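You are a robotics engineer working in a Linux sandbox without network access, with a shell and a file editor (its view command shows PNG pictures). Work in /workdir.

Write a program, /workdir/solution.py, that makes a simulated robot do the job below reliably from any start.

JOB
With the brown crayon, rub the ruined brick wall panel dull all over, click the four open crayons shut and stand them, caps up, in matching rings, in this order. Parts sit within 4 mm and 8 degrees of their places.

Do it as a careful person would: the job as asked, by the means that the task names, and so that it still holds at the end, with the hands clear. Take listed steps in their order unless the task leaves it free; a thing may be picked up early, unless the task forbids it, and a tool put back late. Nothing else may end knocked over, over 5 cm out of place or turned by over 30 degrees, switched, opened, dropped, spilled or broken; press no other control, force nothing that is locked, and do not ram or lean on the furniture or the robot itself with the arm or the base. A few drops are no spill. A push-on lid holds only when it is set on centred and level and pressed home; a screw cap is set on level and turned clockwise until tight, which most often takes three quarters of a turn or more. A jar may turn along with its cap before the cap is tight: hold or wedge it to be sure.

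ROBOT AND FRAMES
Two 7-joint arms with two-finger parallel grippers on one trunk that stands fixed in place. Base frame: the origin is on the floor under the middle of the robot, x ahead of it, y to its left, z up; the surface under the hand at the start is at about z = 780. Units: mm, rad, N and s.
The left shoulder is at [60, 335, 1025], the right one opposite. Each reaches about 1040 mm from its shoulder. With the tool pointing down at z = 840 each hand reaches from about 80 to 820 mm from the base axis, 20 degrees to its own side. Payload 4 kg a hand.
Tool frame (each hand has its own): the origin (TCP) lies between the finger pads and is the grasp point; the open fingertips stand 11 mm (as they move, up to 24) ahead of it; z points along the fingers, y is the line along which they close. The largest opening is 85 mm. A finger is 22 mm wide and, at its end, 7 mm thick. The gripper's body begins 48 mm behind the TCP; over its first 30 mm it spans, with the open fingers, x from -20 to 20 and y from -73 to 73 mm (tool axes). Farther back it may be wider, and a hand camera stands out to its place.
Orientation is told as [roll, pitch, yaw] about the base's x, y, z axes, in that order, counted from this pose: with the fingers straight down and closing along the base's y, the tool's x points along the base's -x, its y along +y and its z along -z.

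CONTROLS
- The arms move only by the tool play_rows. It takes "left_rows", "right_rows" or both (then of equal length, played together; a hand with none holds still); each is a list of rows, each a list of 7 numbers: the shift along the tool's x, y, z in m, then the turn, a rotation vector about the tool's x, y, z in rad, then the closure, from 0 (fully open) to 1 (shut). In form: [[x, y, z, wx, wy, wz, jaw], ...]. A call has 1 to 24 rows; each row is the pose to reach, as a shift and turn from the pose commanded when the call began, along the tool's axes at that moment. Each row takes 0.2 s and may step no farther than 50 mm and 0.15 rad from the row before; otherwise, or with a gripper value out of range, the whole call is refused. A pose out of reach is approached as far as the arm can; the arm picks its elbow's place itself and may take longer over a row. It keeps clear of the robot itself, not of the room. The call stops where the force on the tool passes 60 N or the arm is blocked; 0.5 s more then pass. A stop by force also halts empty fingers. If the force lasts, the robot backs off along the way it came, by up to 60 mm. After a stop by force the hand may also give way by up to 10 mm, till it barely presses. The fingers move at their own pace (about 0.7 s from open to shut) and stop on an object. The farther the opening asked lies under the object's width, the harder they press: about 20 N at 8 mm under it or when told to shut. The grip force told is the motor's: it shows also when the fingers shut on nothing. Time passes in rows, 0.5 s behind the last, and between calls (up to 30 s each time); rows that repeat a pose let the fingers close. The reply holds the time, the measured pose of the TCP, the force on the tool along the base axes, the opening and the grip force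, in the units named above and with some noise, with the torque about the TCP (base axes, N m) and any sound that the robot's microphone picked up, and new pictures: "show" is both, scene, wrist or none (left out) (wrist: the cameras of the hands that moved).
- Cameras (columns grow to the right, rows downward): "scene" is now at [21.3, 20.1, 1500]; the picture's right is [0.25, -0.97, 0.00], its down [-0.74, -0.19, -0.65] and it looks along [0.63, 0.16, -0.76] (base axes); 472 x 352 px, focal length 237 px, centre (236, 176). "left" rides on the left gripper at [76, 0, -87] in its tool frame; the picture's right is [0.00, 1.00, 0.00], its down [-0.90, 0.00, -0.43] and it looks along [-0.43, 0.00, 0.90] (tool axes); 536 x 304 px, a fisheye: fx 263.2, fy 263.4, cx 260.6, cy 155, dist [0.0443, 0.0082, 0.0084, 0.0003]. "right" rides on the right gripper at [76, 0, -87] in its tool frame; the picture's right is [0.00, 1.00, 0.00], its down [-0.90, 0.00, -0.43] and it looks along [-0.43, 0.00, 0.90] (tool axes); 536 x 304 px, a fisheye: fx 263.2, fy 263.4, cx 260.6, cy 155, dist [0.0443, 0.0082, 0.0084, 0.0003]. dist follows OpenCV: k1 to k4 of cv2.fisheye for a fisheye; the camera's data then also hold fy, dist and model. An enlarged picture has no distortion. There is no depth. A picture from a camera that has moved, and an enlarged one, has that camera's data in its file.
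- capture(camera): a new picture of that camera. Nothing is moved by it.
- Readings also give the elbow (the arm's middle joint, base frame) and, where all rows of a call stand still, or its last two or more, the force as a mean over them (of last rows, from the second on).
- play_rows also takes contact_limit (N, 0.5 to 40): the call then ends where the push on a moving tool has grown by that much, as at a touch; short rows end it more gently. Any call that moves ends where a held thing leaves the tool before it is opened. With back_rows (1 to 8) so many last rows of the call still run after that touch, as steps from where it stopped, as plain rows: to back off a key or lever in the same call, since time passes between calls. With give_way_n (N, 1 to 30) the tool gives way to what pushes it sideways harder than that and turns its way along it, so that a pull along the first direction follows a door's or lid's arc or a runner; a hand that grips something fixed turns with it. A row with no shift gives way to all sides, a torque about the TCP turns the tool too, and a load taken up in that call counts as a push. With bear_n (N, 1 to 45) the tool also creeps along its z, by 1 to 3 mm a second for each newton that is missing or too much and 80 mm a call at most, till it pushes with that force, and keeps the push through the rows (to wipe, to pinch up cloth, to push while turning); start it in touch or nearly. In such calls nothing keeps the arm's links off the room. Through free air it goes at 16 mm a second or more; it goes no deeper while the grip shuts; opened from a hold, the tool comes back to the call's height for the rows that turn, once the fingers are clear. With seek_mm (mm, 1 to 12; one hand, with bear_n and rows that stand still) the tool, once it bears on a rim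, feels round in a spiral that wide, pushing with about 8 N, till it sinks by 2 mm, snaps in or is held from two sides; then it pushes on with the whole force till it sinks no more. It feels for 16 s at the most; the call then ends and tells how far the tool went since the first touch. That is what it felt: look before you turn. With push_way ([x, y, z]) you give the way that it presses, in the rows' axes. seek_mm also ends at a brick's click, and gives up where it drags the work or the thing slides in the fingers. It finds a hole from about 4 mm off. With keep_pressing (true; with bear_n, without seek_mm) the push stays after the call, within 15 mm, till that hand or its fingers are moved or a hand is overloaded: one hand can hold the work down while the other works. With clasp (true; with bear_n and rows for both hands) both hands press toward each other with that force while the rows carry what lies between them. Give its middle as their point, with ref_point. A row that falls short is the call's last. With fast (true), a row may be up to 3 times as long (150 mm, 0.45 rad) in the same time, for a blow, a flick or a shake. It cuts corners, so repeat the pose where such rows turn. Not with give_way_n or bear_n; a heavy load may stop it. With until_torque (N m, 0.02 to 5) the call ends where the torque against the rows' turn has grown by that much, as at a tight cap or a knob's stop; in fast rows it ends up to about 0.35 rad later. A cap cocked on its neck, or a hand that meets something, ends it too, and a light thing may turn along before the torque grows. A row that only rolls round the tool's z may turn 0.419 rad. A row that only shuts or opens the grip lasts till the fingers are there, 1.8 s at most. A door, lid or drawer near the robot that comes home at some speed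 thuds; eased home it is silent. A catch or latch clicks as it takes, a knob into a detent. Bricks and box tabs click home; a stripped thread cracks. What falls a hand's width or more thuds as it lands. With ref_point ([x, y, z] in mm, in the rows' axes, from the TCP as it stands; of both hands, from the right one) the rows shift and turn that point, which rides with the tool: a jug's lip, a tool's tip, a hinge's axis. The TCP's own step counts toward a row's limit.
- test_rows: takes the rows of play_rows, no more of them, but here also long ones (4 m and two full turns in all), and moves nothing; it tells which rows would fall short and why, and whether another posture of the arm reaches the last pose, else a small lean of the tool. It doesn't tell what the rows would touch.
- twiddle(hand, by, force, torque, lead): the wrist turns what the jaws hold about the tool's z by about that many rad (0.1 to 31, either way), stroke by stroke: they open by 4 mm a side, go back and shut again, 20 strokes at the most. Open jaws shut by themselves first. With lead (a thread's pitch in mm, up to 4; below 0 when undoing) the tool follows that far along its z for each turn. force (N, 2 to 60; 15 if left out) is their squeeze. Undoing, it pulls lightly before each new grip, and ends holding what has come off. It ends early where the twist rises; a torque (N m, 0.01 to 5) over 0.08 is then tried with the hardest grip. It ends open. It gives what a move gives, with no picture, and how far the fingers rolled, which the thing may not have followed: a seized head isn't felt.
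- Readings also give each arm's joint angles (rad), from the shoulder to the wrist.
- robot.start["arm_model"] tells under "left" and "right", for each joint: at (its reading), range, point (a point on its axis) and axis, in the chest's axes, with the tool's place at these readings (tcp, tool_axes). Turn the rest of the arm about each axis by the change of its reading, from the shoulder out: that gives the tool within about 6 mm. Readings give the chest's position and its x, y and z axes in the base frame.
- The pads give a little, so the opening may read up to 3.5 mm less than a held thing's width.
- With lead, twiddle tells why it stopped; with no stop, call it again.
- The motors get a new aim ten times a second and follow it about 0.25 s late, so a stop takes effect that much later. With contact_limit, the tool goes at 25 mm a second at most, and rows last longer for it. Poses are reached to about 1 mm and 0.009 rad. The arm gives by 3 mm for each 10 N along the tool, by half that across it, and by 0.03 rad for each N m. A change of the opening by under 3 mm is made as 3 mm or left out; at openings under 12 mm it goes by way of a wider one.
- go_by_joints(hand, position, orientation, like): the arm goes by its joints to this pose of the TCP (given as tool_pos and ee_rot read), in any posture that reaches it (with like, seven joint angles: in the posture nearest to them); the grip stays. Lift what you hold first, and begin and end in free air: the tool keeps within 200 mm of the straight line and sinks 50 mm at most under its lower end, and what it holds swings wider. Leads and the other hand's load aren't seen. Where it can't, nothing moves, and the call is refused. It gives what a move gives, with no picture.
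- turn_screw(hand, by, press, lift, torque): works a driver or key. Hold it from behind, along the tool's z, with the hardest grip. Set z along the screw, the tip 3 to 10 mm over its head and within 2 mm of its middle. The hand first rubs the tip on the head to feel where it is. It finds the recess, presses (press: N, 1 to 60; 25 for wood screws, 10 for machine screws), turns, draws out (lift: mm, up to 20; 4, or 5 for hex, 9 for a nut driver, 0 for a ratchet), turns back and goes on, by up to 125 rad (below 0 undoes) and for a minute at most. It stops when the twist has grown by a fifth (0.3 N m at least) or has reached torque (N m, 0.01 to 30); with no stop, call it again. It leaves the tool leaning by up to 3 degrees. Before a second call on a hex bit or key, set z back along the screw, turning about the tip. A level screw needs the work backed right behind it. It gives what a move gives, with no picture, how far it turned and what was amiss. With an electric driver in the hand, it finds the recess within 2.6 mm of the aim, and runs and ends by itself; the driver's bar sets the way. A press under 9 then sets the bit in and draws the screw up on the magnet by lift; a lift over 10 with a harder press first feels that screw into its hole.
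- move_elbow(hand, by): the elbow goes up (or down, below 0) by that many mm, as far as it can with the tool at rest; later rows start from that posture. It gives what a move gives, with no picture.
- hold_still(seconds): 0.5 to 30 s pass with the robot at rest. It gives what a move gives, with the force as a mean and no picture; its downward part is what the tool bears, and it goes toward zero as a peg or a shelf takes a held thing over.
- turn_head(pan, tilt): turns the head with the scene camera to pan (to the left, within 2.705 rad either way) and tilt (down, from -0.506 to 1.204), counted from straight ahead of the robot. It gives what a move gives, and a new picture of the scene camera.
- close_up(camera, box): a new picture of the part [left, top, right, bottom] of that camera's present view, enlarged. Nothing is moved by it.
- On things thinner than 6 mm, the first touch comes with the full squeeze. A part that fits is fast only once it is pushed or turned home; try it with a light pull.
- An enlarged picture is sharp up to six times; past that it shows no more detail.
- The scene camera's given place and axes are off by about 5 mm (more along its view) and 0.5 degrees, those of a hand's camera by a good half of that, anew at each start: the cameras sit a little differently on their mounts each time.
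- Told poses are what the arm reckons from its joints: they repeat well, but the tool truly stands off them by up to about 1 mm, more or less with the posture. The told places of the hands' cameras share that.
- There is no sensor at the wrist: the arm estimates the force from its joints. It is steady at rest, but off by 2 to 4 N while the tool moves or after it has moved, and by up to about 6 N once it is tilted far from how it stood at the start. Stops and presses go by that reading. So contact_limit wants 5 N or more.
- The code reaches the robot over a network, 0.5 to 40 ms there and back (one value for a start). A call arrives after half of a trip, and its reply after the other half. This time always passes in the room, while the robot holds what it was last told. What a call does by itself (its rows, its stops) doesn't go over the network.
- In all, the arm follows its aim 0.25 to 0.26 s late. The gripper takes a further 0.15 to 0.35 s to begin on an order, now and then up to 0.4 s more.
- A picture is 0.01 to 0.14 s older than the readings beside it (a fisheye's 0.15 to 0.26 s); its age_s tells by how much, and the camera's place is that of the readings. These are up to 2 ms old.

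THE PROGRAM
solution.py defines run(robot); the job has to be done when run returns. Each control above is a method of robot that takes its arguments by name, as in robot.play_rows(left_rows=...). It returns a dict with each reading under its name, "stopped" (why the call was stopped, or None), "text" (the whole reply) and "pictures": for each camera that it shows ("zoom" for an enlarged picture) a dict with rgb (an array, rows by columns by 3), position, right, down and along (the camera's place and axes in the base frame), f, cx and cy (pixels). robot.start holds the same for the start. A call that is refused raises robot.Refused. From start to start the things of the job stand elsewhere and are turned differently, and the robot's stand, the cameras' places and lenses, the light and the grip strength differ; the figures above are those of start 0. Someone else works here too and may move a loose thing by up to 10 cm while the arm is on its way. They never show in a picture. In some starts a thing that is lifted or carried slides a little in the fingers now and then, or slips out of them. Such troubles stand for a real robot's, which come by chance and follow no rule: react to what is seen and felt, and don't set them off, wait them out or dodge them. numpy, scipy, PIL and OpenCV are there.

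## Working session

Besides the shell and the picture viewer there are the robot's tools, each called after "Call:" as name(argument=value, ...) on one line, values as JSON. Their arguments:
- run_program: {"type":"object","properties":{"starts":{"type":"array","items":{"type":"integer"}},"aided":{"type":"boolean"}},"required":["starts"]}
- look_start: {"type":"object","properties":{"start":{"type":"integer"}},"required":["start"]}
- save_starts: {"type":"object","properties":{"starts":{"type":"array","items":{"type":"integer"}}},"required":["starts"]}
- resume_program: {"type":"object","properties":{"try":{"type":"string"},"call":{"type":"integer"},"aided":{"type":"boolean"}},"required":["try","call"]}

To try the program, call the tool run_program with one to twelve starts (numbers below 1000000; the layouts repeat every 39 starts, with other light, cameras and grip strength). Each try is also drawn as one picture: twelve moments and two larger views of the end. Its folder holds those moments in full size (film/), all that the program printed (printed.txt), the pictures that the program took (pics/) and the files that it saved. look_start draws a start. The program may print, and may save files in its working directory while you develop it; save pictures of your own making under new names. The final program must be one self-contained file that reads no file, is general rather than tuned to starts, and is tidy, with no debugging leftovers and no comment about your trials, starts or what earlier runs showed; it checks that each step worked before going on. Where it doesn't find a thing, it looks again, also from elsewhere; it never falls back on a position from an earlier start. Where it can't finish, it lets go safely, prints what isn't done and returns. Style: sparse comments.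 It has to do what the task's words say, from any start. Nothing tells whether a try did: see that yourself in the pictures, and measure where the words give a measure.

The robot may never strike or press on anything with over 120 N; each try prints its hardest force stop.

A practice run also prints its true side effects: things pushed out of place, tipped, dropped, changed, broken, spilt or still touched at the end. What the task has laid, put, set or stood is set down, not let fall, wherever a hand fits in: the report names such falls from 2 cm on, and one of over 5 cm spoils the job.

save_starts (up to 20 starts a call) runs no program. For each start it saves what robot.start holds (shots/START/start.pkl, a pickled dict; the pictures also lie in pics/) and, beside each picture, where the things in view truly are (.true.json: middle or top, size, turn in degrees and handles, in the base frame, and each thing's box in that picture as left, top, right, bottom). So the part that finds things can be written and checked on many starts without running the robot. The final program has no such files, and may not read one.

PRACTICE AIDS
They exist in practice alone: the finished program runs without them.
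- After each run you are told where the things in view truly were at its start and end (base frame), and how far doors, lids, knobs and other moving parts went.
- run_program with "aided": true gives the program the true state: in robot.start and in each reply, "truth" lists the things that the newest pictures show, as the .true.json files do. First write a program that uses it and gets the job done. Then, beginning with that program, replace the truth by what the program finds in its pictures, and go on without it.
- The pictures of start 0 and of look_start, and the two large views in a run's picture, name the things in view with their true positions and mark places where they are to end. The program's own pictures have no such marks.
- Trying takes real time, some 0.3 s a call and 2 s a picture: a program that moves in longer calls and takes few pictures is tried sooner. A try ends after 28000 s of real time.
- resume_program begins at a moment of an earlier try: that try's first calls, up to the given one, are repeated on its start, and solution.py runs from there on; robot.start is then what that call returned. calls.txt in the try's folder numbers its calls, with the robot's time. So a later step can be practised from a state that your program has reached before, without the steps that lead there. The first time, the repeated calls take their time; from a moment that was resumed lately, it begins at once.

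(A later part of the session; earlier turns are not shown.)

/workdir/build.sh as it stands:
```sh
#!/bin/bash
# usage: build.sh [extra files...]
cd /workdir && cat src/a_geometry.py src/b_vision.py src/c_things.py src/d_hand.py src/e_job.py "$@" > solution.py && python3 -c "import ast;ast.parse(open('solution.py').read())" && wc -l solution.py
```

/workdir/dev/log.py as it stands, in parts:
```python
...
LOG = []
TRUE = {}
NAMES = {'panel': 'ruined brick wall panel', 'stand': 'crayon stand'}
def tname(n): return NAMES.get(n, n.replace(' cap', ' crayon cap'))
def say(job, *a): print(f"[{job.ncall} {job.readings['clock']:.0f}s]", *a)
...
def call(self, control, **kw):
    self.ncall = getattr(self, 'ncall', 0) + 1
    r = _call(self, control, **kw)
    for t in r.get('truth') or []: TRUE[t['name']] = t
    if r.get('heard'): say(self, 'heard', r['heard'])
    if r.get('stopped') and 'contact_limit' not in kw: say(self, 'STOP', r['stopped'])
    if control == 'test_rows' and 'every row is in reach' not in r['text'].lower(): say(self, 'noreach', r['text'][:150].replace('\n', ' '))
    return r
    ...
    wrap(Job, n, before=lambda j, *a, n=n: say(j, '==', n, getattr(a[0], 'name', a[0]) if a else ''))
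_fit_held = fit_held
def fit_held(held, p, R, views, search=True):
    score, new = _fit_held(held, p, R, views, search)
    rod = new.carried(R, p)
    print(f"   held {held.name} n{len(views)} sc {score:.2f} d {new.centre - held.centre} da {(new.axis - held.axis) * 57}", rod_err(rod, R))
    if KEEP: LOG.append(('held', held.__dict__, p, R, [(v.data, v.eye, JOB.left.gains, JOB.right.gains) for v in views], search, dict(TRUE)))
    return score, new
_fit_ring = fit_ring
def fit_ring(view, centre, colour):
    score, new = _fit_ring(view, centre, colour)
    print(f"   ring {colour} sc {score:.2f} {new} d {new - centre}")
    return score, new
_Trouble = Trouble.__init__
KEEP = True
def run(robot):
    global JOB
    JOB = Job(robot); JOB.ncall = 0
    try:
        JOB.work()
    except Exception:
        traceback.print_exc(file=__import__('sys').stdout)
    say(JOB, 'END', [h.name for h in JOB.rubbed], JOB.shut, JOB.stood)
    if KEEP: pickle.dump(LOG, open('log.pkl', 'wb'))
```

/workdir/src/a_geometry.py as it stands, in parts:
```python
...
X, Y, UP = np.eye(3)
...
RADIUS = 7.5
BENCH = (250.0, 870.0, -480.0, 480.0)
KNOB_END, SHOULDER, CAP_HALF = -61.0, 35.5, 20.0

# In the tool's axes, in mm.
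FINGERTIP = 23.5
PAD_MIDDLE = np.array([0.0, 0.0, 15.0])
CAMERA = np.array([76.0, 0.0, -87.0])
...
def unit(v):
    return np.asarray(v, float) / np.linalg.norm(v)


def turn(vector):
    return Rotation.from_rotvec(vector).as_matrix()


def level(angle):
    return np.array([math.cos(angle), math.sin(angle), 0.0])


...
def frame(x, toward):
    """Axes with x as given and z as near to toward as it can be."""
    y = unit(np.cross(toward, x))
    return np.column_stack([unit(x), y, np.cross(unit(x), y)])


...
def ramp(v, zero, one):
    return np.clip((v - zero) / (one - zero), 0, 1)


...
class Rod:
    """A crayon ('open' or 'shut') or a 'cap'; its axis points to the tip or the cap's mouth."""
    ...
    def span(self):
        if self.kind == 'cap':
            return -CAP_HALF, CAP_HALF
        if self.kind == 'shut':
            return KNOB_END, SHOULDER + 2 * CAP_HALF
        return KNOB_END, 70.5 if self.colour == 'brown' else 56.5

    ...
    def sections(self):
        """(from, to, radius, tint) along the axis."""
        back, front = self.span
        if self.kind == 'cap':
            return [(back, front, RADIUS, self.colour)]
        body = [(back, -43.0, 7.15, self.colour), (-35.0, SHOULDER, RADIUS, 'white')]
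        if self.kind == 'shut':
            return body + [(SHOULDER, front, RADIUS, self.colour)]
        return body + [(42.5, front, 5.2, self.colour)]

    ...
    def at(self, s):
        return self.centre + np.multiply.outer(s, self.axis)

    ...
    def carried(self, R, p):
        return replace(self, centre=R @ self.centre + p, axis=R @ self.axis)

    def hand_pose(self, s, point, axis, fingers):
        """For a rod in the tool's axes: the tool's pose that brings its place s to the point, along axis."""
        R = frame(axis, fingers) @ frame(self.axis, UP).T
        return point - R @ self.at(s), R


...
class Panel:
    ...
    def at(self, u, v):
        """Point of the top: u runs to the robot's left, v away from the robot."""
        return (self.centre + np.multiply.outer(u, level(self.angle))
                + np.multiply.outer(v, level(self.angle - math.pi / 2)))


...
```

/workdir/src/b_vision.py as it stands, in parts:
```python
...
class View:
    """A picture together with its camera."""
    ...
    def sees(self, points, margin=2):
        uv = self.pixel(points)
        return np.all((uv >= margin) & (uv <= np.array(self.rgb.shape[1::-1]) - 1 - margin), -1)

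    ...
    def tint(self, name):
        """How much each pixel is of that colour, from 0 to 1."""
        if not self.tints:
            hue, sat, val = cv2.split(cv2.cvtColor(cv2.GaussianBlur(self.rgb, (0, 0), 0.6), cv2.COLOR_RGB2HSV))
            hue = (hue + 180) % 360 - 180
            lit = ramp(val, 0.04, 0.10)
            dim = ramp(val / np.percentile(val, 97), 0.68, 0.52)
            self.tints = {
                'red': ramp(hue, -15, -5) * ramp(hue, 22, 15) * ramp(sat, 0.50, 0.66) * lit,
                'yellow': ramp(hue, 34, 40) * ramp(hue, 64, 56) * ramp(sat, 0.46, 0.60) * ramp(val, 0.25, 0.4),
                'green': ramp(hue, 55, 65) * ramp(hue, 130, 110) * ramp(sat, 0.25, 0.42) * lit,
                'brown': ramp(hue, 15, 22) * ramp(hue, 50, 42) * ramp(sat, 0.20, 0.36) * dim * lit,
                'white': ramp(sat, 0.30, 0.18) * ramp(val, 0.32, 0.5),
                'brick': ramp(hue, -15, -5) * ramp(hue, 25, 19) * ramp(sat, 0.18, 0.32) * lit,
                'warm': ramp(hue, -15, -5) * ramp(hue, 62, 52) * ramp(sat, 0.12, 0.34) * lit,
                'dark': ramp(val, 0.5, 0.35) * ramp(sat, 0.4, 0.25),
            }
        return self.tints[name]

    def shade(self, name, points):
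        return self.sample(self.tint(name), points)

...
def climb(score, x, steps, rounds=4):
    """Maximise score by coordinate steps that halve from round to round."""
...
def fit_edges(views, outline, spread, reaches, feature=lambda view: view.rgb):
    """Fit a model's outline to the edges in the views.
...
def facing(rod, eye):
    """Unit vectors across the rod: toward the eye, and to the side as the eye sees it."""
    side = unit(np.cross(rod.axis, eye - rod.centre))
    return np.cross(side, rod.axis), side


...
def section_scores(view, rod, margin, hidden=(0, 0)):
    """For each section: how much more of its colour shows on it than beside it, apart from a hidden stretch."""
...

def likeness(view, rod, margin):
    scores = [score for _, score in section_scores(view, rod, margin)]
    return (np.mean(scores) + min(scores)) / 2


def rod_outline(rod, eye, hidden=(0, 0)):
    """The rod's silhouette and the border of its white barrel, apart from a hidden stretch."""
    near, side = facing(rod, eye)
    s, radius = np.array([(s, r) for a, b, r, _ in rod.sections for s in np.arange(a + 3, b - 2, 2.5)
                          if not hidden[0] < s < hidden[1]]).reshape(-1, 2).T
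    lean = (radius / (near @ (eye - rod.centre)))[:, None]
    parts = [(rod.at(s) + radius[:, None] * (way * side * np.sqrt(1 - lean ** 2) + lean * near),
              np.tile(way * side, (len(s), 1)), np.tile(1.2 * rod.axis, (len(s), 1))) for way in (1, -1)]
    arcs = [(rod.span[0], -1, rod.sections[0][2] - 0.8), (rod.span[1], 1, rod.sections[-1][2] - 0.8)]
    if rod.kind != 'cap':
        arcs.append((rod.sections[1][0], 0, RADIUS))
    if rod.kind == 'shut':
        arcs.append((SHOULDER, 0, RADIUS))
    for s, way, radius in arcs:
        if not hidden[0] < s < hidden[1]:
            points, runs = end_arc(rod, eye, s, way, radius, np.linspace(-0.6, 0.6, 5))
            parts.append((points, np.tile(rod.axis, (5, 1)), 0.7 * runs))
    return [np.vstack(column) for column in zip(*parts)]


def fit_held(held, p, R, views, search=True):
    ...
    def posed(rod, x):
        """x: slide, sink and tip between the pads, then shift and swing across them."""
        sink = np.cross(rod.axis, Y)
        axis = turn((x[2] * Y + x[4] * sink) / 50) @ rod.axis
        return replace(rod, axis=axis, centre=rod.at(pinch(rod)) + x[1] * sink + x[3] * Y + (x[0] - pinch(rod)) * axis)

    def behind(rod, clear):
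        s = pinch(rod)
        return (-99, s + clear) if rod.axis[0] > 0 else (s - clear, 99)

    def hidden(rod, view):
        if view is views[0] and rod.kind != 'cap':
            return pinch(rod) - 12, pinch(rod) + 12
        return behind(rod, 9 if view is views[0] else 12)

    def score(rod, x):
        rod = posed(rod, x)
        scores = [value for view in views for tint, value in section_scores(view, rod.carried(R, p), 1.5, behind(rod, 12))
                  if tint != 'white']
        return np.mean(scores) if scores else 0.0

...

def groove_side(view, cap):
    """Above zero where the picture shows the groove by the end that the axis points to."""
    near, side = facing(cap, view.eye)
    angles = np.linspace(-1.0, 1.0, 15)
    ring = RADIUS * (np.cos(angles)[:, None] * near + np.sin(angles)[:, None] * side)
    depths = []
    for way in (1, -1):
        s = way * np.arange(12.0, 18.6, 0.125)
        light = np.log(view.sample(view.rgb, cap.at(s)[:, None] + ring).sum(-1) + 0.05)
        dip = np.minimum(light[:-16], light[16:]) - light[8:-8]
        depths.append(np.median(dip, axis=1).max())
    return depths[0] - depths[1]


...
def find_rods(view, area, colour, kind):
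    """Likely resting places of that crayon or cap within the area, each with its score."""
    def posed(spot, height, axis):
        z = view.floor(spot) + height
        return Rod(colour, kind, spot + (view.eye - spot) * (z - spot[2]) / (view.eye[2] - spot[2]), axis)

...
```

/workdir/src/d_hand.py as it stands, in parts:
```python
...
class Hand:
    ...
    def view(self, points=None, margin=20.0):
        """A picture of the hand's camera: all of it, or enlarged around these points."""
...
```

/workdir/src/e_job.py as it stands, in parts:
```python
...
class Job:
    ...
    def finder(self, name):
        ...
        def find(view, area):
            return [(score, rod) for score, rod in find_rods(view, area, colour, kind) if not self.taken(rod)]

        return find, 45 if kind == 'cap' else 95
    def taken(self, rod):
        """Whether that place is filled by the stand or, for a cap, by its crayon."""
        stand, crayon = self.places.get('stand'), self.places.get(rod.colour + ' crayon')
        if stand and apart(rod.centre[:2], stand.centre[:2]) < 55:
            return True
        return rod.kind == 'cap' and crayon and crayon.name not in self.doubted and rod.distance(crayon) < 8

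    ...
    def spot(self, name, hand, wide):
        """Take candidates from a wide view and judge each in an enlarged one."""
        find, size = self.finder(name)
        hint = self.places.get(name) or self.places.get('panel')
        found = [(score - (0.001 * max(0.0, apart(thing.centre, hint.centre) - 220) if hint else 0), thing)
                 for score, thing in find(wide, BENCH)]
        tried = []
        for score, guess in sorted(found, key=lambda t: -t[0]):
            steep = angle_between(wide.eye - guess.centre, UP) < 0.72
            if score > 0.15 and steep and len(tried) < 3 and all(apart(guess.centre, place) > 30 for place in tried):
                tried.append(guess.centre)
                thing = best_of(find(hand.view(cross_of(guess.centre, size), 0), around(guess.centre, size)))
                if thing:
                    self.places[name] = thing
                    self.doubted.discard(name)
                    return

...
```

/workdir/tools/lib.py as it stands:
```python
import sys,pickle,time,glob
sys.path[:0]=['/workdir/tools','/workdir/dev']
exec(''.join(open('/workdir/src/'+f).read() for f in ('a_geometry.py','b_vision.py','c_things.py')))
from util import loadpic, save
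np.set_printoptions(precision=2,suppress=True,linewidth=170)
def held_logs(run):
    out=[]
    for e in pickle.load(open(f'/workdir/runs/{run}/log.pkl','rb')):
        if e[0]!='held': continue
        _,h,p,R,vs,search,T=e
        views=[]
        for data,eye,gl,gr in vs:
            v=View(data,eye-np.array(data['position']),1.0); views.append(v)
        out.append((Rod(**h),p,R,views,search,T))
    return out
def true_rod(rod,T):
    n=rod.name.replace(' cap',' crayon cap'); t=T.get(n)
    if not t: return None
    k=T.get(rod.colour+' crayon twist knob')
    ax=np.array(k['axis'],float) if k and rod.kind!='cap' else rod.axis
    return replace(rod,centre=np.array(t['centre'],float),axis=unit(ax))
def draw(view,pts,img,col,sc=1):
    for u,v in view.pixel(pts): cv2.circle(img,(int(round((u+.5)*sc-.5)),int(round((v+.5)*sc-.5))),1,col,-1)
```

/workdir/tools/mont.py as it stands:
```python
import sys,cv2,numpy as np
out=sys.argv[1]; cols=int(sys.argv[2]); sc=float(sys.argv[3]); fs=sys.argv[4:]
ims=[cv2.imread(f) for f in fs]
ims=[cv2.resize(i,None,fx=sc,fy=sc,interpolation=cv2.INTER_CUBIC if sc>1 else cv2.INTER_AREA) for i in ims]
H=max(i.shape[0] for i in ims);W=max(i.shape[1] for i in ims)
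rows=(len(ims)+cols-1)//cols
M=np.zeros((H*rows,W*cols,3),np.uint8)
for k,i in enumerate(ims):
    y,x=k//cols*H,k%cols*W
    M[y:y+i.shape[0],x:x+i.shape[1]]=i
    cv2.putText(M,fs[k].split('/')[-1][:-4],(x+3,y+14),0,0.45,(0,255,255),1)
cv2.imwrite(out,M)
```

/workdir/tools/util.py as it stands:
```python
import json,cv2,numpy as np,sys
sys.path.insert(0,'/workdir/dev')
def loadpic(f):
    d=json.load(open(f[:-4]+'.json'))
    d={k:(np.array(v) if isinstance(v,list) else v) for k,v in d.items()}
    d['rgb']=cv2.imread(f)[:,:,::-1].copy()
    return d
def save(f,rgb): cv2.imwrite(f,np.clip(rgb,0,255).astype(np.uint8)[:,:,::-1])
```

```bash
cd /workdir; python3 - <<'EOF'
p='src/b_vision.py'; s=open(p).read()
s=s.replace("dim = ramp(val / np.percentile(val, 97), 0.68, 0.52)","dim = ramp(val / np.percentile(val, 97), 0.72, 0.58)")
s=s.replace("'brown': ramp(hue, 15, 22) * ramp(hue, 50, 42) * ramp(sat, 0.20, 0.36) * dim * lit,","'brown': ramp(hue, 15, 22) * ramp(hue, 56, 47) * ramp(sat, 0.16, 0.28) * dim * lit,")
s=s.replace("""                'dark': ramp(val, 0.5, 0.35) * ramp(sat, 0.4, 0.25),
""","""                'dark': ramp(val, 0.5, 0.35) * ramp(sat, 0.4, 0.25),
                'pale': np.log(val * (1 - sat) + 0.04),
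""")
s=s.replace('''def likeness(view, rod, margin):''','''def mark_scores(view, rod, width, hidden=(0, 0)):
    """For each border of the white barrel in view: how much paler its white side is."""
    marks = np.array([mark for mark in MARKS if rod.kind != 'cap' and not hidden[0] < mark[0] < hidden[1]])
    if not len(marks):
        return []
    near, side = facing(rod, view.eye)
    s = marks[:, :1] + marks[:, 1:] * width * np.array([0.4, 1.0, -0.4, -1.0])
    points = rod.at(s)[:, :, None] + RADIUS * np.array([near, 0.92 * near + 0.4 * side, 0.92 * near - 0.4 * side])
    pale = view.shade('pale', points).mean(2)
    return list(np.clip(pale @ [1, 1, -1, -1] / 1.2, -1, 1)[view.sees(points).all((1, 2))])


def likeness(view, rod, margin):''')
old=s[s.index("    arcs = [(rod.span[0]"):s.index("    for s, way, radius in arcs:")]
new='''    arcs = [(rod.span[0], -1, rod.sections[0][2] - 0.8), (rod.span[1], 1, rod.sections[-1][2] - 0.8)]
    if rod.kind != 'cap':
        arcs += [(s, 0, RADIUS) for s, _ in MARKS]
'''
s=s.replace(old,new)
old=s[s.index("    def score(rod, x):\n        rod = posed(rod, x)"):s.index("def groove_side")]
new='''    def score(x, rod, width):
        rod = posed(rod, x)
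        seen = rod.carried(R, p)
        coloured = [value for view in views for tint, value in section_scores(view, seen, width, behind(rod, 12))
                    if tint != 'white']
        marks = [value for view in views for value in mark_scores(view, seen, width, behind(rod, 12))]
        return np.mean([np.mean(values) for values in (coloured or [0.0], marks) if values])

    def biased(x, width):
        return score([*x, 0, 0], held, width) - 0.01 * np.linalg.norm(x * np.array([0.5, 3, 1.5]))

    held = replace(held, centre=held.centre * [1, 0, 1], axis=unit(held.axis * [1, 0, 1]))
    if search:
        starts = sorted(itertools.product(range(-18, 19, 3), (0,), range(-20, 21, 5)), key=lambda x: -biased(x, 3.0))
        _, x = max((climb(lambda x: biased(x, 1.5), x, [1.5] * 3, 3) for x in starts[:3] + [(0, 0, 0)]),
                   key=lambda t: t[0])
        held = posed(held, [*x, 0, 0])
    x, _ = fit_edges(views, lambda x, v: rod_outline(posed(held, x).carried(R, p), v.eye, hidden(held, v)),
                     [2.0, 0.7, 1.0, 0.7, 0.7], (2.0, 1.2), lambda view: np.sqrt(view.rgb))
    return score(x, held, 1.5), posed(held, x)


'''
s=s.replace(old,new)
open(p,'w').write(s)
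p='src/a_geometry.py'; s=open(p).read()
s=s.replace("KNOB_END, SHOULDER, CAP_HALF = -61.0, 35.5, 20.0\n","KNOB_END, SHOULDER, CAP_HALF = -61.0, 35.5, 20.0\nMARKS = ((-35.0, 1), (SHOULDER, -1))  # ends of the white barrel, and on which side the white lies\n")
s=s.replace("(42.5, front, 5.2, self.colour)","(42.5, front, 5.0, self.colour)")
open(p,'w').write(s)
p='src/e_job.py'; s=open(p).read()
s=s.replace("""            return [(score, rod) for score, rod in find_rods(view, area, colour, kind) if not self.taken(rod)]
""","""            return [(score + (0.0 if kind == 'cap' else 0.13), rod)
                    for score, rod in find_rods(view, area, colour, kind) if not self.taken(rod)]
""")
s=s.replace("if score > 0.15 and steep","if score > 0.3 and steep")
open(p,'w').write(s)
p='dev/log.py'; s=open(p).read()
old=s[s.index("_fit_held = fit_held"):s.index("_fit_ring = fit_ring")]
new='''_fit_held = fit_held
CHEAT = True
def true_held(held, p, R):
    t = TRUE.get(tname(held.name))
    if not t or FRESH.get(t['name'], -9) < JOB.ncall - 1: return None
    ax = R @ held.axis
    k = TRUE.get(held.colour + ' crayon twist knob') if held.kind != 'cap' else None
    if k and FRESH[k['name']] >= JOB.ncall - 1: a = np.array(k['axis'], float)
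    else:
        ti, ya = math.radians(t['tilt']), math.radians(t['yaw'])
        cands = [s * (math.sin(ti) * level(ya + q * math.pi / 2) + math.cos(ti) * UP) for s in (1, -1) for q in range(4)]
        a = max(cands, key=lambda c: c @ ax)
        if held.kind != 'cap' and abs(a @ ax) < 0.9: a = ax
    return replace(held, centre=np.array(t['centre'], float), axis=unit(a)).carried(R.T, -R.T @ p)
def diff(a, b):
    """slide, sink at the pads, lateral, tilt, swing"""
    sink = np.cross(b.axis, Y); s = (PAD_MIDDLE - b.centre) @ b.axis
    d = a.at(s) - b.at(s)
    return np.array([d @ b.axis, d @ sink, d[1], 57.3 * (a.axis - b.axis) @ sink, 57.3 * (a.axis - b.axis)[1]])
def fit_held(held, p, R, views, search=True):
    score, new = _fit_held(held, p, R, views, search)
    true = true_held(held, p, R)
    note = f"prior-true {diff(held, true)} fit-true {diff(new, true)}" if true else f"fit-prior {diff(new, held)}"
    if KEEP: LOG.append(('held', held.__dict__, p, R, [(v.data, v.eye, v.rgb.sum((0, 1)) * 255 / np.asarray(v.data['rgb'], float).sum((0, 1))) for v in views], search, true and true.__dict__, JOB.ncall))
    if CHEAT and true and (score < 0.3 or np.abs(diff(new, true) / [2.5, 2, 2, 2.5, 2.5]).max() > 1):
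        note += ' CHEAT'; new = true; s0 = score; score = 1.0; note += f' {s0:.2f}'
    say(JOB, f"   held {held.name} n{len(views)} sc {score:.2f}", note)
    return score, new
'''
s=s.replace(old,new)
s=s.replace("    for t in r.get('truth') or []: TRUE[t['name']] = t\n","    for t in r.get('truth') or []: TRUE[t['name']] = t; FRESH[t['name']] = self.ncall\n").replace("TRUE = {}\n","TRUE = {}; FRESH = {}\n")
open(p,'w').write(s)
EOF
cat > /tmp/e.py <<'EOF'
exec(open('/workdir/tools/lib.py').read())
for run in ('018_start4','016_start4'):
  for held,p,R,views,search,T in held_logs(run):
    t=true_rod(held.carried(R,p),T).carried(R.T,-R.T@p)
    for name,pr in (('true',t),('tilt',replace(t,axis=turn(0.17*Y)@t.axis,centre=t.at(17)-17*(turn(0.17*Y)@t.axis))),('slide',replace(t,centre=t.at(6.)))):
        t0=time.time(); sc,n=fit_held(pr,p,R,views,True); print(name,round(sc,2),n.at(70.5)-t.at(70.5),(n.axis-t.axis)*57,round(time.time()-t0,1))
for f in ('118_zoom','119_right','074_zoom'):
    v=View(loadpic(f'/workdir/runs/018_start4/pics/{f}.png'))
    print([(round(s,2),r.centre) for s,r in sorted(find_rods(v,(280,620,-300,-30),'brown','open'),key=lambda t:-t[0])[:2]])
EOF
python3 /tmp/e.py; ./build.sh dev/log.py
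```

```text
true 0.75 [-1.88  0.36  0.79] [-0.67  0.27  0.67] 0.2
tilt 0.74 [ 4.81  0.21 -6.1 ] [ 5.87  0.02 -7.  ] 0.2
slide 0.75 [-1.91  0.37  0.71] [-0.86  0.28  0.85] 0.2
true 0.95 [-0.48  0.18  0.52] [-1.01  0.28  1.  ] 0.2
tilt 0.92 [ 5.21  0.27 -5.05] [ 4.83  0.55 -5.63] 0.2
slide 0.95 [-0.58  0.17  0.63] [-1.13  0.27  1.13] 0.2
true 0.69 [-1.64 -0.34  1.6 ] [-0.7   0.27  0.69] 0.2
tilt 0.68 [ 5.94 -0.55 -6.29] [ 6.33 -0.01 -7.54] 0.2
slide 0.69 [-1.49 -0.36  1.17] [-0.93  0.3   0.91] 0.2
true 0.93 [-1.05  0.17  0.55] [-1.35  0.27  1.32] 0.2
tilt 0.9 [ 4.84  0.28 -5.21] [ 4.63  0.57 -5.3 ] 0.2
slide 0.93 [-1.09  0.17  0.53] [-1.48  0.26  1.44] 0.2
true 0.71 [-2.1  -0.26  0.91] [-0.68  0.4   0.66] 0.2
tilt 0.7 [ 5.26 -0.47 -6.63] [ 6.5   0.09 -7.75] 0.2
slide 0.71 [-1.91 -0.27  0.55] [-0.68  0.41  0.67] 0.2
true 0.93 [-0.18  0.59 -0.09] [-0.93  0.4   0.94] 0.2
tilt 0.91 [ 5.56  0.58 -5.78] [ 5.15  0.67 -6.21] 0.2
slide 0.93 [-0.48  0.62  0.24] [-1.2   0.41  1.21] 0.2
true 0.68 [-2.    0.29  1.09] [-0.63  0.51  0.62] 0.2
tilt 0.68 [ 4.86  0.08 -6.09] [ 5.9   0.23 -6.95] 0.2
slide 0.68 [-2.04  0.3   1.09] [-0.72  0.52  0.7 ] 0.2
[(np.float32(0.53), array([ 381.73, -129.26,  787.5 ])), (np.float32(0.23), array([ 366.26, -101.72,  787.5 ]))]
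[(np.float32(0.52), array([ 379.98, -126.7 ,  787.5 ])), (np.float32(0.23), array([ 363.85, -101.65,  787.5 ]))]
[(np.float32(0.89), array([ 528.02, -203.31,  793.5 ])), (np.float32(0.24), array([ 547.35, -215.41,  793.5 ]))]
1414 solution.py
```

```bash
cd /workdir; cat > /tmp/e.py <<'EOF'
exec(open('/workdir/tools/lib.py').read())
ims=[]
for f in ('118_zoom','123_zoom'):
    v=View(loadpic(f'/workdir/runs/018_start4/pics/{f}.png'))
    s,r=max(find_rods(v,(280,620,-300,-30),'brown','open'),key=lambda t:t[0]); print(s,section_scores(v,r,1.5))
    img=(v.rgb*255).astype(np.uint8); draw(v,rod_outline(r,v.eye)[0],img,(255,0,0))
    ims+=[img[:,150:390],np.dstack([v.tint('brown')]*2+[v.tint('white')])[:,150:390]*255]
save('/tmp/m.png',np.hstack(ims))
EOF
python3 /tmp/e.py
```

```text
0.531627 [('brown', np.float32(0.5276303)), ('white', np.float32(0.7505175)), ('brown', np.float32(0.5771816))]
0.81860495 [('brown', np.float32(0.8702324)), ('white', np.float32(0.9022662)), ('brown', np.float32(0.8697817))]
```

View /tmp/m.png

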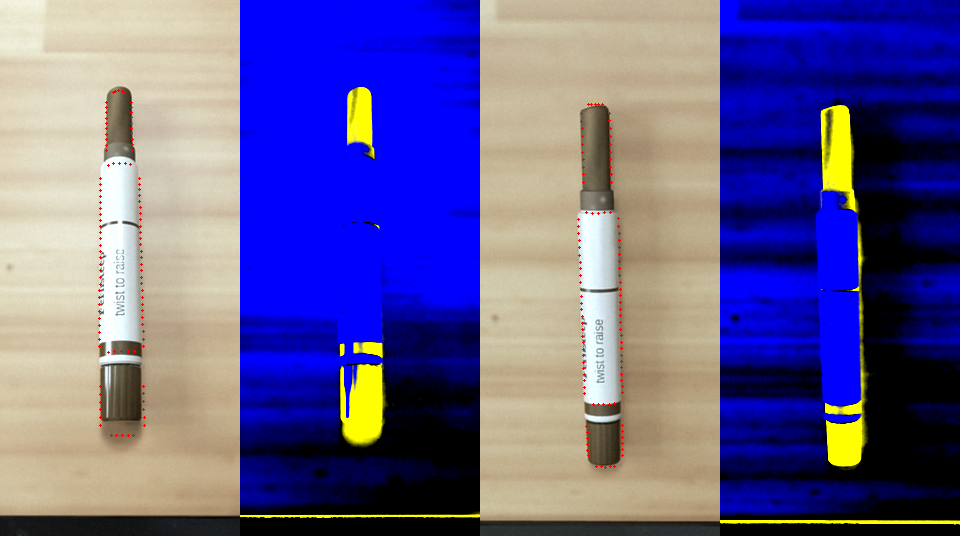

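```bash
cd /workdir; python3 - <<'EOF'
p='src/b_vision.py'; s=open(p).read()
s=s.replace("    return (np.mean(scores) + min(scores)) / 2\n\n\ndef rod_outline","    return (np.mean(scores) + min(scores)) / 2 + 0.15 * sum(mark_scores(view, rod, margin + 0.5))\n\n\ndef rod_outline")
open(p,'w').write(s)
p='src/e_job.py'; s=open(p).read()
s=s.replace("""            return [(score + (0.0 if kind == 'cap' else 0.13), rod)
                    for score, rod in find_rods(view, area, colour, kind) if not self.taken(rod)]
""","""            return [(score, rod) for score, rod in find_rods(view, area, colour, kind) if not self.taken(rod)]
""")
open(p,'w').write(s)
EOF
python3 /tmp/e.py; python3 tools/ev4.py | grep -v "^. l survey" | sed 's/. r survey.*//' | head -20; ./build.sh dev/log.py
```

```text
0.7434209316968918 [('brown', np.float32(0.25999057)), ('white', np.float32(0.79360366)), ('brown', np.float32(0.83782506))]
1.1014877438545227 [('brown', np.float32(0.89214313)), ('white', np.float32(0.85991865)), ('brown', np.float32(0.84774125))]
0 l     go 0.98/0.38 0.6 0 l     gc 0.95/0.32 0.1 0 l     rc 0.95/0.38 0.1 
0 r     bo 1.00/0.40 0.6 0 r     bc 0.45/0.65 0.1 0 r     yc 0.90/0.44 0.1 0 r     yo 1.01/0.38 0.6 
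2 l     go 0.84/0.32 0.8 2 l     gc 0.97/0.44 0.1 2 l     rc 0.91/0.40 0.1 
2 r     bo 0.87/0.40 1.0 2 r     bc 0.84/0.62 0.4 2 r     yc 0.87/0.47 0.2 2 r     yo 0.80/0.34 1.0 
5 l     go 1.00/0.39 0.9 5 l     gc 0.96/0.35 0.1 5 l     rc 0.96/0.37 0.1 
5 r     bo 1.10/0.38 1.0 5 r     bc 0.91/0.63 0.2 5 r     yc 0.91/0.45 0.2 5 r     yo 1.00/0.39 1.0 
8 l     go 0.97/0.35 0.9 8 l     gc 0.96/0.34 0.1 8 l     rc 0.93/0.45 0.1 
17 l survey bo 0.63/0.42 | go 0.81/0.37 | gc 0.77/0.61 | ro 0.74/0.28 | rc 0.65/0.61 9.8
17 l     go 0.92/0.40 0.9 17 l     gc 0.95/0.46 0.1 17 l     rc 0.94/0.48 0.1 1
17 r     bo 1.15/0.38 1.0 17 r     bc 0.86/0.63 0.4 17 r     yc 0.90/0.45 0.2 17 r     yo 0.95/0.39 0.9 
20 l survey bo 0.75/0.41 | bc 0.55/0.69 | yo 0.28/0.35 | yc 0.69/0.51 | go 0.82/0.32 | gc 0.68/0.64 | ro 0.80/0.30 | rc 0.64/0.63 13.7
20 l     go 0.93/0.41 0.9 20 l     gc 0.97/0.37 0.2 20 l     rc 0.94/0.39 0.1 2
20 r     bo 1.17/0.38 0.9 20 r     bc 0.89/0.64 0.5 20 r     yc 0.89/0.46 0.1 20 r     yo 1.03/0.44 0.9 
23 l survey bo 0.70/0.32 | bc 0.50/0.55 | yc 0.72/0.41 | go 0.72/0.27 | gc 0.71/0.61 | ro 0.64/0.32 | rc 0.60/0.56 10.8
23 l     go 0.96/0.34 1.0 23 l     gc 0.96/0.43 0.1 23 l     rc 0.94/0.45 0.1 2
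23 r     bo 1.14/0.36 0.9 23 r     bc 0.91/0.62 0.4 23 r     yc 0.93/0.45 0.2 23 r     yo 0.55/0.39 0.9 
33 l survey bo 0.71/0.41 | bc 0.67/0.73 | yo 0.30/0.32 | yc 0.65/0.41 | go 0.65/0.27 | gc 0.53/0.68 | ro 0.74/0.31 | rc 0.58/0.61 14.1
33 l     go 0.94/0.35 1.0 33 l     gc 0.93/0.32 0.1 33 l     rc 0.92/0.35 0.1 3
33 r     bo 1.09/0.38 0.9 33 r     bc 0.79/0.61 0.2 33 r     yc 0.90/0.44 0.2 33 r     yo 0.96/0.43 0.9 
1413 solution.py
```

Call:
run_program(starts=[4], aided=true)

```text
start 4: the program ran to its end; ended at 646 s after 312 calls; force stops 0; side effects: brick panel is still touched; crayon brown is still touched; picture: runs/019_start4/film.png
truly, at the start (base frame, mm): brown crayon middle [529.0, -204.0, 794.0], turned -128.0 degrees; ruined brick wall panel middle [663.0, -145.0, 790.0], turned -104.0 degrees; crayon stand middle [660.0, 95.0, 810.0], turned -90.0 degrees; red crayon middle [555.0, 65.0, 794.0], turned 0.0 degrees; green crayon middle [500.0, 65.0, 794.0], turned 0.0 degrees; yellow crayon middle [775.0, -270.0, 794.0], turned 0.0 degrees; red crayon cap middle [630.0, -10.0, 794.0], turned 90.0 degrees; brown crayon cap middle [630.0, -290.0, 806.0], turned -90.0 degrees; green crayon cap middle [515.0, -60.0, 794.0], turned 90.0 degrees; yellow crayon cap middle [700.0, -260.0, 794.0], turned 90.0 degrees; brown crayon twist knob middle [497.0, -244.0, 794.0], turned to 1260.0 degrees (shut 0.0, open 1260.0); green crayon twist knob middle [500.0, 117.0, 794.0], turned to 630.0 degrees (shut 0.0, open 1260.0); wet paste panel middle [520.0, -425.0, 782.0], turned -96.0 degrees; green crayon stick middle [500.0, 26.0, 794.0], slid to 14.0 (shut 0.0, open 28.0); red crayon twist knob middle [555.0, 117.0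, 794.0], turned to 630.0 degrees (shut 0.0, open 1260.0); red crayon stick middle [555.0, 26.0, 794.0], slid to 14.0 (shut 0.0, open 28.0)
truly, at the end (base frame, mm): brown crayon middle [646.0, -159.0, 879.0], turned -23.0 degrees; ruined brick wall panel middle [600.0, -148.0, 790.0], turned -104.0 degrees; crayon stand middle [660.0, 95.0, 810.0], turned -90.0 degrees; red crayon middle [555.0, 65.0, 794.0], turned 0.0 degrees; green crayon middle [500.0, 65.0, 794.0], turned 0.0 degrees; yellow crayon middle [775.0, -270.0, 794.0], turned 0.0 degrees; red crayon cap middle [630.0, -10.0, 794.0], turned 91.0 degrees; brown crayon cap middle [630.0, -290.0, 806.0], turned -90.0 degrees; green crayon cap middle [515.0, -60.0, 794.0], turned 91.0 degrees; yellow crayon cap middle [700.0, -260.0, 794.0], turned 91.0 degrees; brown crayon stick middle [643.0, -158.0, 827.0], slid to 27.8 (shut 0.0, open 28.0); glass craft mat middle [645.0, -100.0, 783.0], turned -90.0 degrees; practice brick panel middle [778.0, -80.0, 788.0], turned -93.0 degrees; yellow crayon twist knob middle [775.0, -218.0, 794.0], turned to 630.0 degrees (shut 0.0, open 1260.0); weathered brick panel middle [765.0, 60.0, 788.0], turned -86.0 degrees; yellow crayon stick middle [775.0, -309.0, 794.0], slid to 14.0 (shut 0.0, open 28.0)
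truly, parts that move: brown crayon twist knob turns from 0 (shut) to 1260 (open) degrees: 1260 at the start, 1251 to 1260 on the way, 1251 at the end; green crayon twist knob turns from 0 (shut) to 1260 (open) degrees: 630 at the start, 630 to 630 on the way, 630 at the end; green crayon stick slides from 0 (shut) to 28 (open) mm: 14 at the start, 14 to 14 on the way, 14 at the end; red crayon twist knob turns from 0 (shut) to 1260 (open) degrees: 630 at the start, 630 to 630 on the way, 630 at the end; red crayon stick slides from 0 (shut) to 28 (open) mm: 14 at the start, 14 to 14 on the way, 14 at the end; brown crayon stick slides from 0 (shut) to 28 (open) mm: 28 at the start, 27.8 to 28 on the way, 27.8 at the end; yellow crayon twist knob turns from 0 (shut) to 1260 (open) degrees: 630 at the start, 630 to 630 on the way, 630 at the end; yellow crayon stick slides from 0 (shut) to 28 (open) mm: 14 at the start, 14 to 14 on the way, 14 at the end
s] stays True [ 595.6 -148.6  793. ] 75.7 err [-0.4 -1.6]
[207 413s]    held brown crayon n1 sc 0.56 prior-true [-0.5 -0.1 -0.4  0.2  0.5] fit-true [-1.1  0.1 -0.6  2.3  0.4]
[209 416s]   feel right True short [-0.1  0.3  9.3] F [1.2 3.3 1.8] 
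[217 449s] stays False [ 595.6 -148.6  793. ] 75.7 err [-1.4 -0.6]
Trouble: the panel has moved.
[217 449s] == let_go 
[219 452s] == lay right
[223 462s]    held brown crayon n1 sc 0.96 prior-true [-0.7  0.2  0.3  4.  -0.5] fit-true [-0.7 -0.3  0.1  2.4  0.6]
[225 465s]   feel right True short [ 0.7  0.1 14.4] F [0.6 1.  2.8] 
[229 469s] == rub right
[234 474s] look right brown crayon True [ 370.5 -128.5  787.5] 180 err [-0.  -0.5 -0.7] axerr [ 0.   0.6 -0. ]
[239 483s]   feel right True short [-0.1  0.1  7.7] F [2.  1.3 4.5] 
[242 487s] took right brown crayon roll 0.0 gap 14.4 36.2 [-18.5  -0.    7. ] [7.1 0.  7.1] q [-0.   1.1 -0.8  1.4  0.2  1.5  2.4]
[247 498s] look left panel True [ 596.  -148.2  793. ] 75.8 err [-1.  -1.2]
[250 506s]   feel left True short [0.3 0.6 9.9] F [ 0.3 -1.3  0.8] 
[252 507s] stays True [ 596.5 -148.9  793. ] 75.7 err [-0.5 -0.9]
[255 512s]    held brown crayon n1 sc 0.58 prior-true [-0.2  0.   0.3  0.6  0.3] fit-true [-1.   0.5  0.   2.2  0.3]
[257 515s]   feel right True short [-0.2  0.6  9.8] F [0.9 3.7 0.8] 
[265 548s] stays False [ 596.5 -148.9  793. ] 75.7 err [-0.5 -0.9]
Trouble: the panel has moved.
[265 548s] == let_go 
[267 551s] == lay right
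[271 561s]    held brown crayon n1 sc 0.96 prior-true [-0.3  0.  -0.6  2.5 -0.6] fit-true [ 0.  -0.9 -0.5  2.2 -0. ]
[273 564s]   feel right True short [ 0.1  0.2 15. ] F [1.  2.4 5.3] 
[277 568s] == rub right
[282 573s] look right brown crayon True [ 370.2 -129.7  787.5] 180 err [ 0.2 -0.7 -0.5] axerr [-0.   0.6  0. ]
[286 581s]   feel right True short [-0.1 -0.2  7.5] F [1.2 1.8 4.9] 
[289 585s] took right brown crayon roll 0.0 gap 14.4 35.6 [-18.5   0.    6.9] [ 7.1 -0.   7.1] q [-0.   1.1 -0.8  1.4  0.2  1.5  2.4]
[294 596s] look left panel True [ 596.4 -147.9  793. ] 75.8 err [-0.6  0.1]
[297 604s]   feel left True short [ 0.  -0.6  9.8] F [-1.1 -0.8  0.8] 
[299 605s] stays True [ 596.8 -148.6  793. ] 75.8 err [-0.2 -0.6]
[302 610s]    held brown crayon n1 sc 0.56 prior-true [ 0.2 -0.2  0.  -0.3  0.5] fit-true [-0.5 -0.  -0.4  2.1  0.6]
[304 613s]   feel right True short [-0.2 -0.3  9.5] F [-0.2  3.1 -0.4] 
[312 646s] stays False [ 596.8 -148.6  793. ] 75.8 err [-3.2 -0.6]
Trouble: the panel has moved.
[312 646s] END [] set() set()
```

```bash
cd /workdir; sed -n '18,48p' runs/019_start4/printed.txt | cut -c1-170; ls runs/019_start4/pics/*left.png | tr '\n' ' '
```

```text
[40 80s] look right brown crayon True [ 529.3 -202.2  793.5] 51 err [ 0.7 -0.9  1.5] axerr [-0.1  0.5 -0.1]
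[44 87s]   feel right True short [0.4 1.  8.1] F [ 2.  -0.2  2.2] 
[47 91s] took right brown crayon roll 0.0 gap 14.4 35.5 [-18.7   0.    7.4] [7.  0.  7.1] q [-0.2  0.7 -0.2  2.2 -1.9  0.6  2.8]
[52 102s] look left panel True [ 663. -142.  793.] 75.5 err [-0.  3.]
[55 109s]   feel left False short [0.2 0.3 3.3] F [-2.9  0.   4.6] 
Trouble: the panel is no longer where it was.
[61 115s] == let_go 
[63 118s] == lay right
[67 128s]    held brown crayon n1 sc 0.93 prior-true [ 0.5  0.  -0.5  0.1  0.5] fit-true [-0.5 -1.2 -0.8  1.7  0.4]
[69 130s]   feel right True short [ 0.7  0.4 14.7] F [-1.3  0.1  3.6] 
[73 135s] == rub right
[78 140s] look right brown crayon True [ 370.6 -130.   787.5] 180 err [-0.   0.  -0.7] axerr [-0.   0.2 -0. ]
[82 147s]   feel right True short [-0.3  0.3  7.4] F [-1.6  0.7  4.9] 
[85 151s] took right brown crayon roll 0.0 gap 14.4 35.7 [-18.8  -0.    6.9] [ 7.1 -0.   7.1] q [ 0.2  1.  -0.2  1.4 -0.1  1.5  2.8]
[90 162s] spot left panel [ 595.7 -147.5  793. ] 75.8 err [ 0.7 -0.5]
[94 168s] look left panel True [ 593.7 -147.2  793. ] 75.6 err [-1.3 -0.2]
[97 175s]   feel left True short [-0.  -0.1  9.9] F [-1.8 -1.1  1.7] 
[99 177s] stays True [ 596.1 -144.5  793. ] 75.9 err [1.1 2.5]
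[102 182s]    held brown crayon n1 sc 0.79 prior-true [-0.2  0.4 -0.   0.4  0.1] fit-true [-0.9  1.1 -0.2  2.3 -0.4]
[104 185s]   feel right True short [ 0.2 -0.4  9.5] F [-0.4  1.9  0.4] 
[112 218s] stays False [ 596.1 -144.5  793. ] 75.9 err [1.1 2.5]
Trouble: the panel has moved.
[112 218s] == let_go 
[114 220s] == lay right
[118 230s]    held brown crayon n1 sc 0.95 prior-true [-1.   0.  -0.6  3.1 -0.8] fit-true [-0.7 -1.4 -0.8  1.9  0.3]
[120 233s]   feel right True short [ 0.7  0.1 14.9] F [-0.7  0.5  2.2] 
[124 238s] == rub right
[129 243s] look right brown crayon True [ 370.5 -129.7  787.5] -180 err [ 0.  -0.7 -0.7] axerr [-0.   0.2 -0. ]
[133 250s]   feel right True short [ 0.7 -0.3  7.6] F [-1.3  1.6  5.5] 
[136 253s] took right brown crayon roll 0.0 gap 14.4 35.4 [-17.9   0.    7.5] [7.1 0.  7.1] q [ 0.1  1.  -0.5  1.4  0.   1.5  2.6]
[141 265s] look left panel True [ 594.8 -145.2  793. ] 76.0 err [-0.2  0.8]
runs/019_start4/pics/000_left.png runs/019_start4/pics/009_left.png runs/019_start4/pics/023_left.png runs/019_start4/pics/079_left.png runs/019_start4/pics/112_left.png runs/019_start4/pics/124_left.png runs/019_start4/pics/140_left.png runs/019_start4/pics/178_left.png runs/019_start4/pics/194_left.png runs/019_start4/pics/206_left.png runs/019_start4/pics/243_left.png runs/019_start4/pics/258_left.png runs/019_start4/pics/295_left.png runs/019_start4/pics/310_left.png runs/019_start4/pics/346_left.png runs/019_start4/pics/360_left.png 
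```

```bash
cd /workdir; python3 tools/mont.py /tmp/m.png 2 1.4 runs/019_start4/pics/{124,140,194,360}_left.png
```

```text
(no output)
```

View /tmp/m.png

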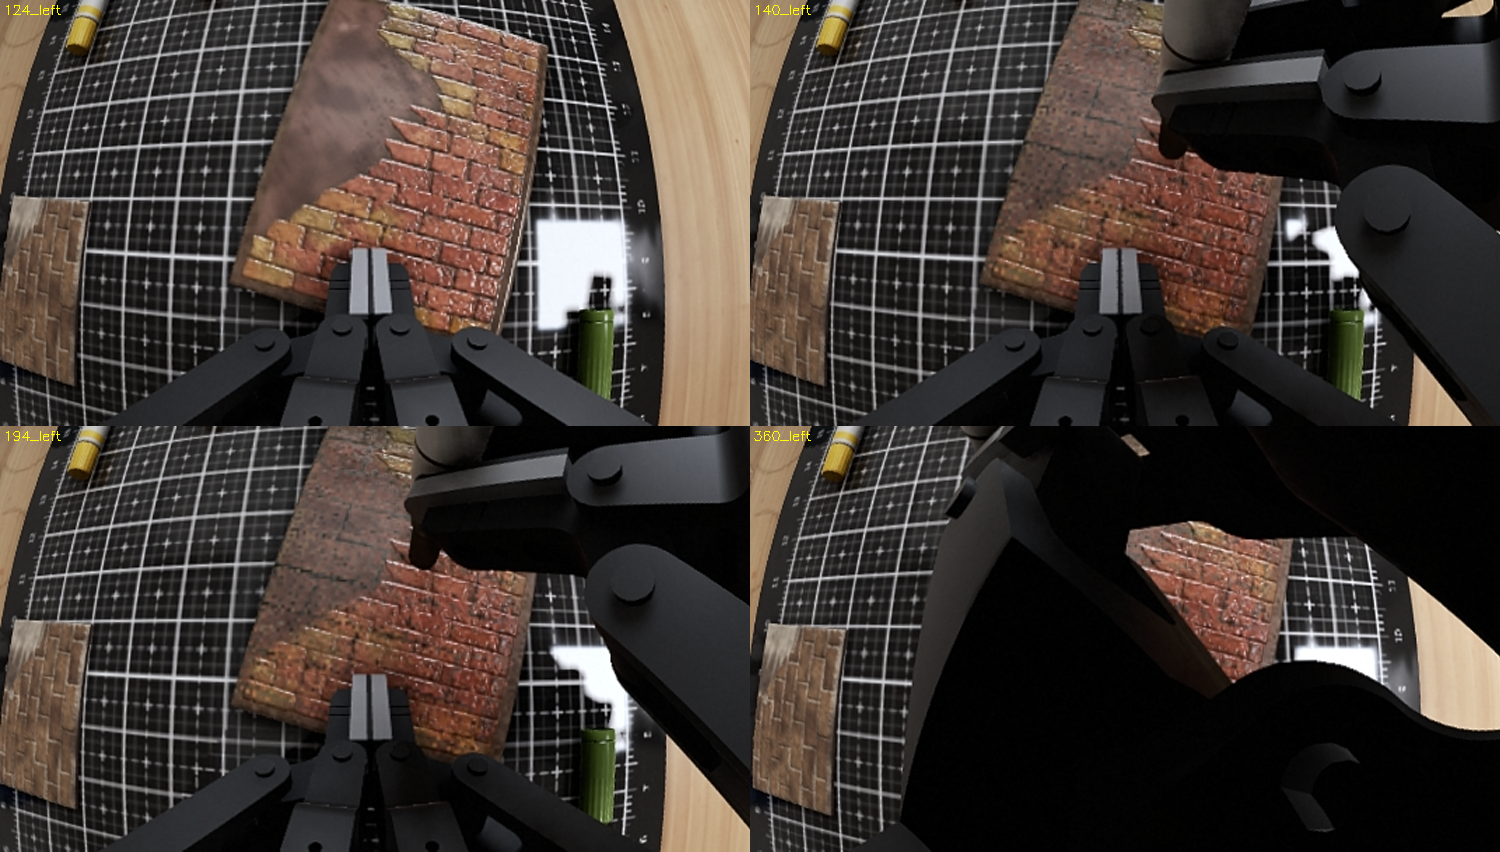

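```bash
cd /workdir; cat > /tmp/e.py <<'EOF'
exec(''.join(open('/workdir/src/'+f).read() for f in ('a_geometry.py','b_vision.py','c_things.py','d_hand.py','e_job.py')))
np.set_printoptions(precision=0,suppress=True,linewidth=170)
def hull(gap,held=None):
    half=gap/2
    s=[(0, way * (half + y), z, r) for way in (1, -1) for y, z, r in ((3, 12, 13), (12, -30, 22))]
    s+=[(0, 0, z, 50) for z in (-95, -160, -230, -300)] + [(*(CAMERA + y * Y), 28) for y in (-30, 30)]
    if held: s+=[(*p,RADIUS) for p in held.points(6)]
    return np.array(s,float)
held=Rod('brown','open',np.array([-18.7,0,7.2]),unit([1,0,1]))
panel=Panel(np.array([660,-145,793.]),math.radians(76))
for side in (1,-1):
  for tilt in (34,42,50):
    for az in (0.27,0.0,0.6):
        out=[]
        inward=-side*level(panel.angle); away=level(panel.angle-math.pi/2)
        f=math.sin(math.radians(tilt))*(math.cos(az)*inward+math.sin(az)*away)-math.cos(math.radians(tilt))*UP
        R=frame(np.cross(np.cross(f,UP),f),f); p=panel.at(side*61,0.)-R@[-11,0,FINGERTIP]
        H=hull(0); Hc=H[:,:3]@R.T+p
        for a in (0.15,0.3,0.45,0.6):
            best=1e9
            for v in np.linspace(-50,50,11):
                for lift in (0,25):
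                    q,S=held.hand_pose(70.5,panel.at(side*4.,v)+lift*UP,-UP,level(panel.angle-math.pi/2-side*a))
                    G=hull(14,held); Gc=G[:,:3]@S.T+q
                    best=min(best,(np.linalg.norm(Hc[:,None]-Gc,axis=-1)-H[:,3:]-G[:,3]).min())
            out.append(best)
        print('holder side',side,'tilt',tilt,'az',az,np.array(out))
EOF
python3 /tmp/e.py | head -9
```

```text
holder side 1 tilt 34 az 0.27 [-48. -60. -67. -63.]
holder side 1 tilt 34 az 0.0 [-42. -54. -63. -67.]
holder side 1 tilt 34 az 0.6 [-51. -60. -63. -63.]
holder side 1 tilt 42 az 0.27 [-31. -44. -54. -63.]
holder side 1 tilt 42 az 0.0 [-23. -36. -47. -57.]
holder side 1 tilt 42 az 0.6 [-41. -53. -63. -67.]
holder side 1 tilt 50 az 0.27 [-14. -26. -38. -48.]
holder side 1 tilt 50 az 0.0 [ -4. -17. -29. -40.]
holder side 1 tilt 50 az 0.6 [-26. -39. -50. -60.]
```

```bash
cd /workdir; sed -i 's/level(panel.angle-math.pi\/2-side\*a)/level(panel.angle-math.pi\/2+side*a)/' /tmp/e.py; python3 /tmp/e.py | head -9
```

```text
holder side 1 tilt 34 az 0.27 [-24. -13.  -1.   5.]
holder side 1 tilt 34 az 0.0 [-17.  -5.   7.  12.]
holder side 1 tilt 34 az 0.6 [-30. -19.  -8.  -3.]
holder side 1 tilt 42 az 0.27 [-6.  6. 16. 22.]
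holder side 1 tilt 42 az 0.0 [ 2. 14. 24. 30.]
holder side 1 tilt 42 az 0.6 [-16.  -4.   8.  13.]
holder side 1 tilt 50 az 0.27 [12. 24. 32. 38.]
holder side 1 tilt 50 az 0.0 [21. 33. 39. 39.]
holder side 1 tilt 50 az 0.6 [-1. 11. 20. 26.]
```

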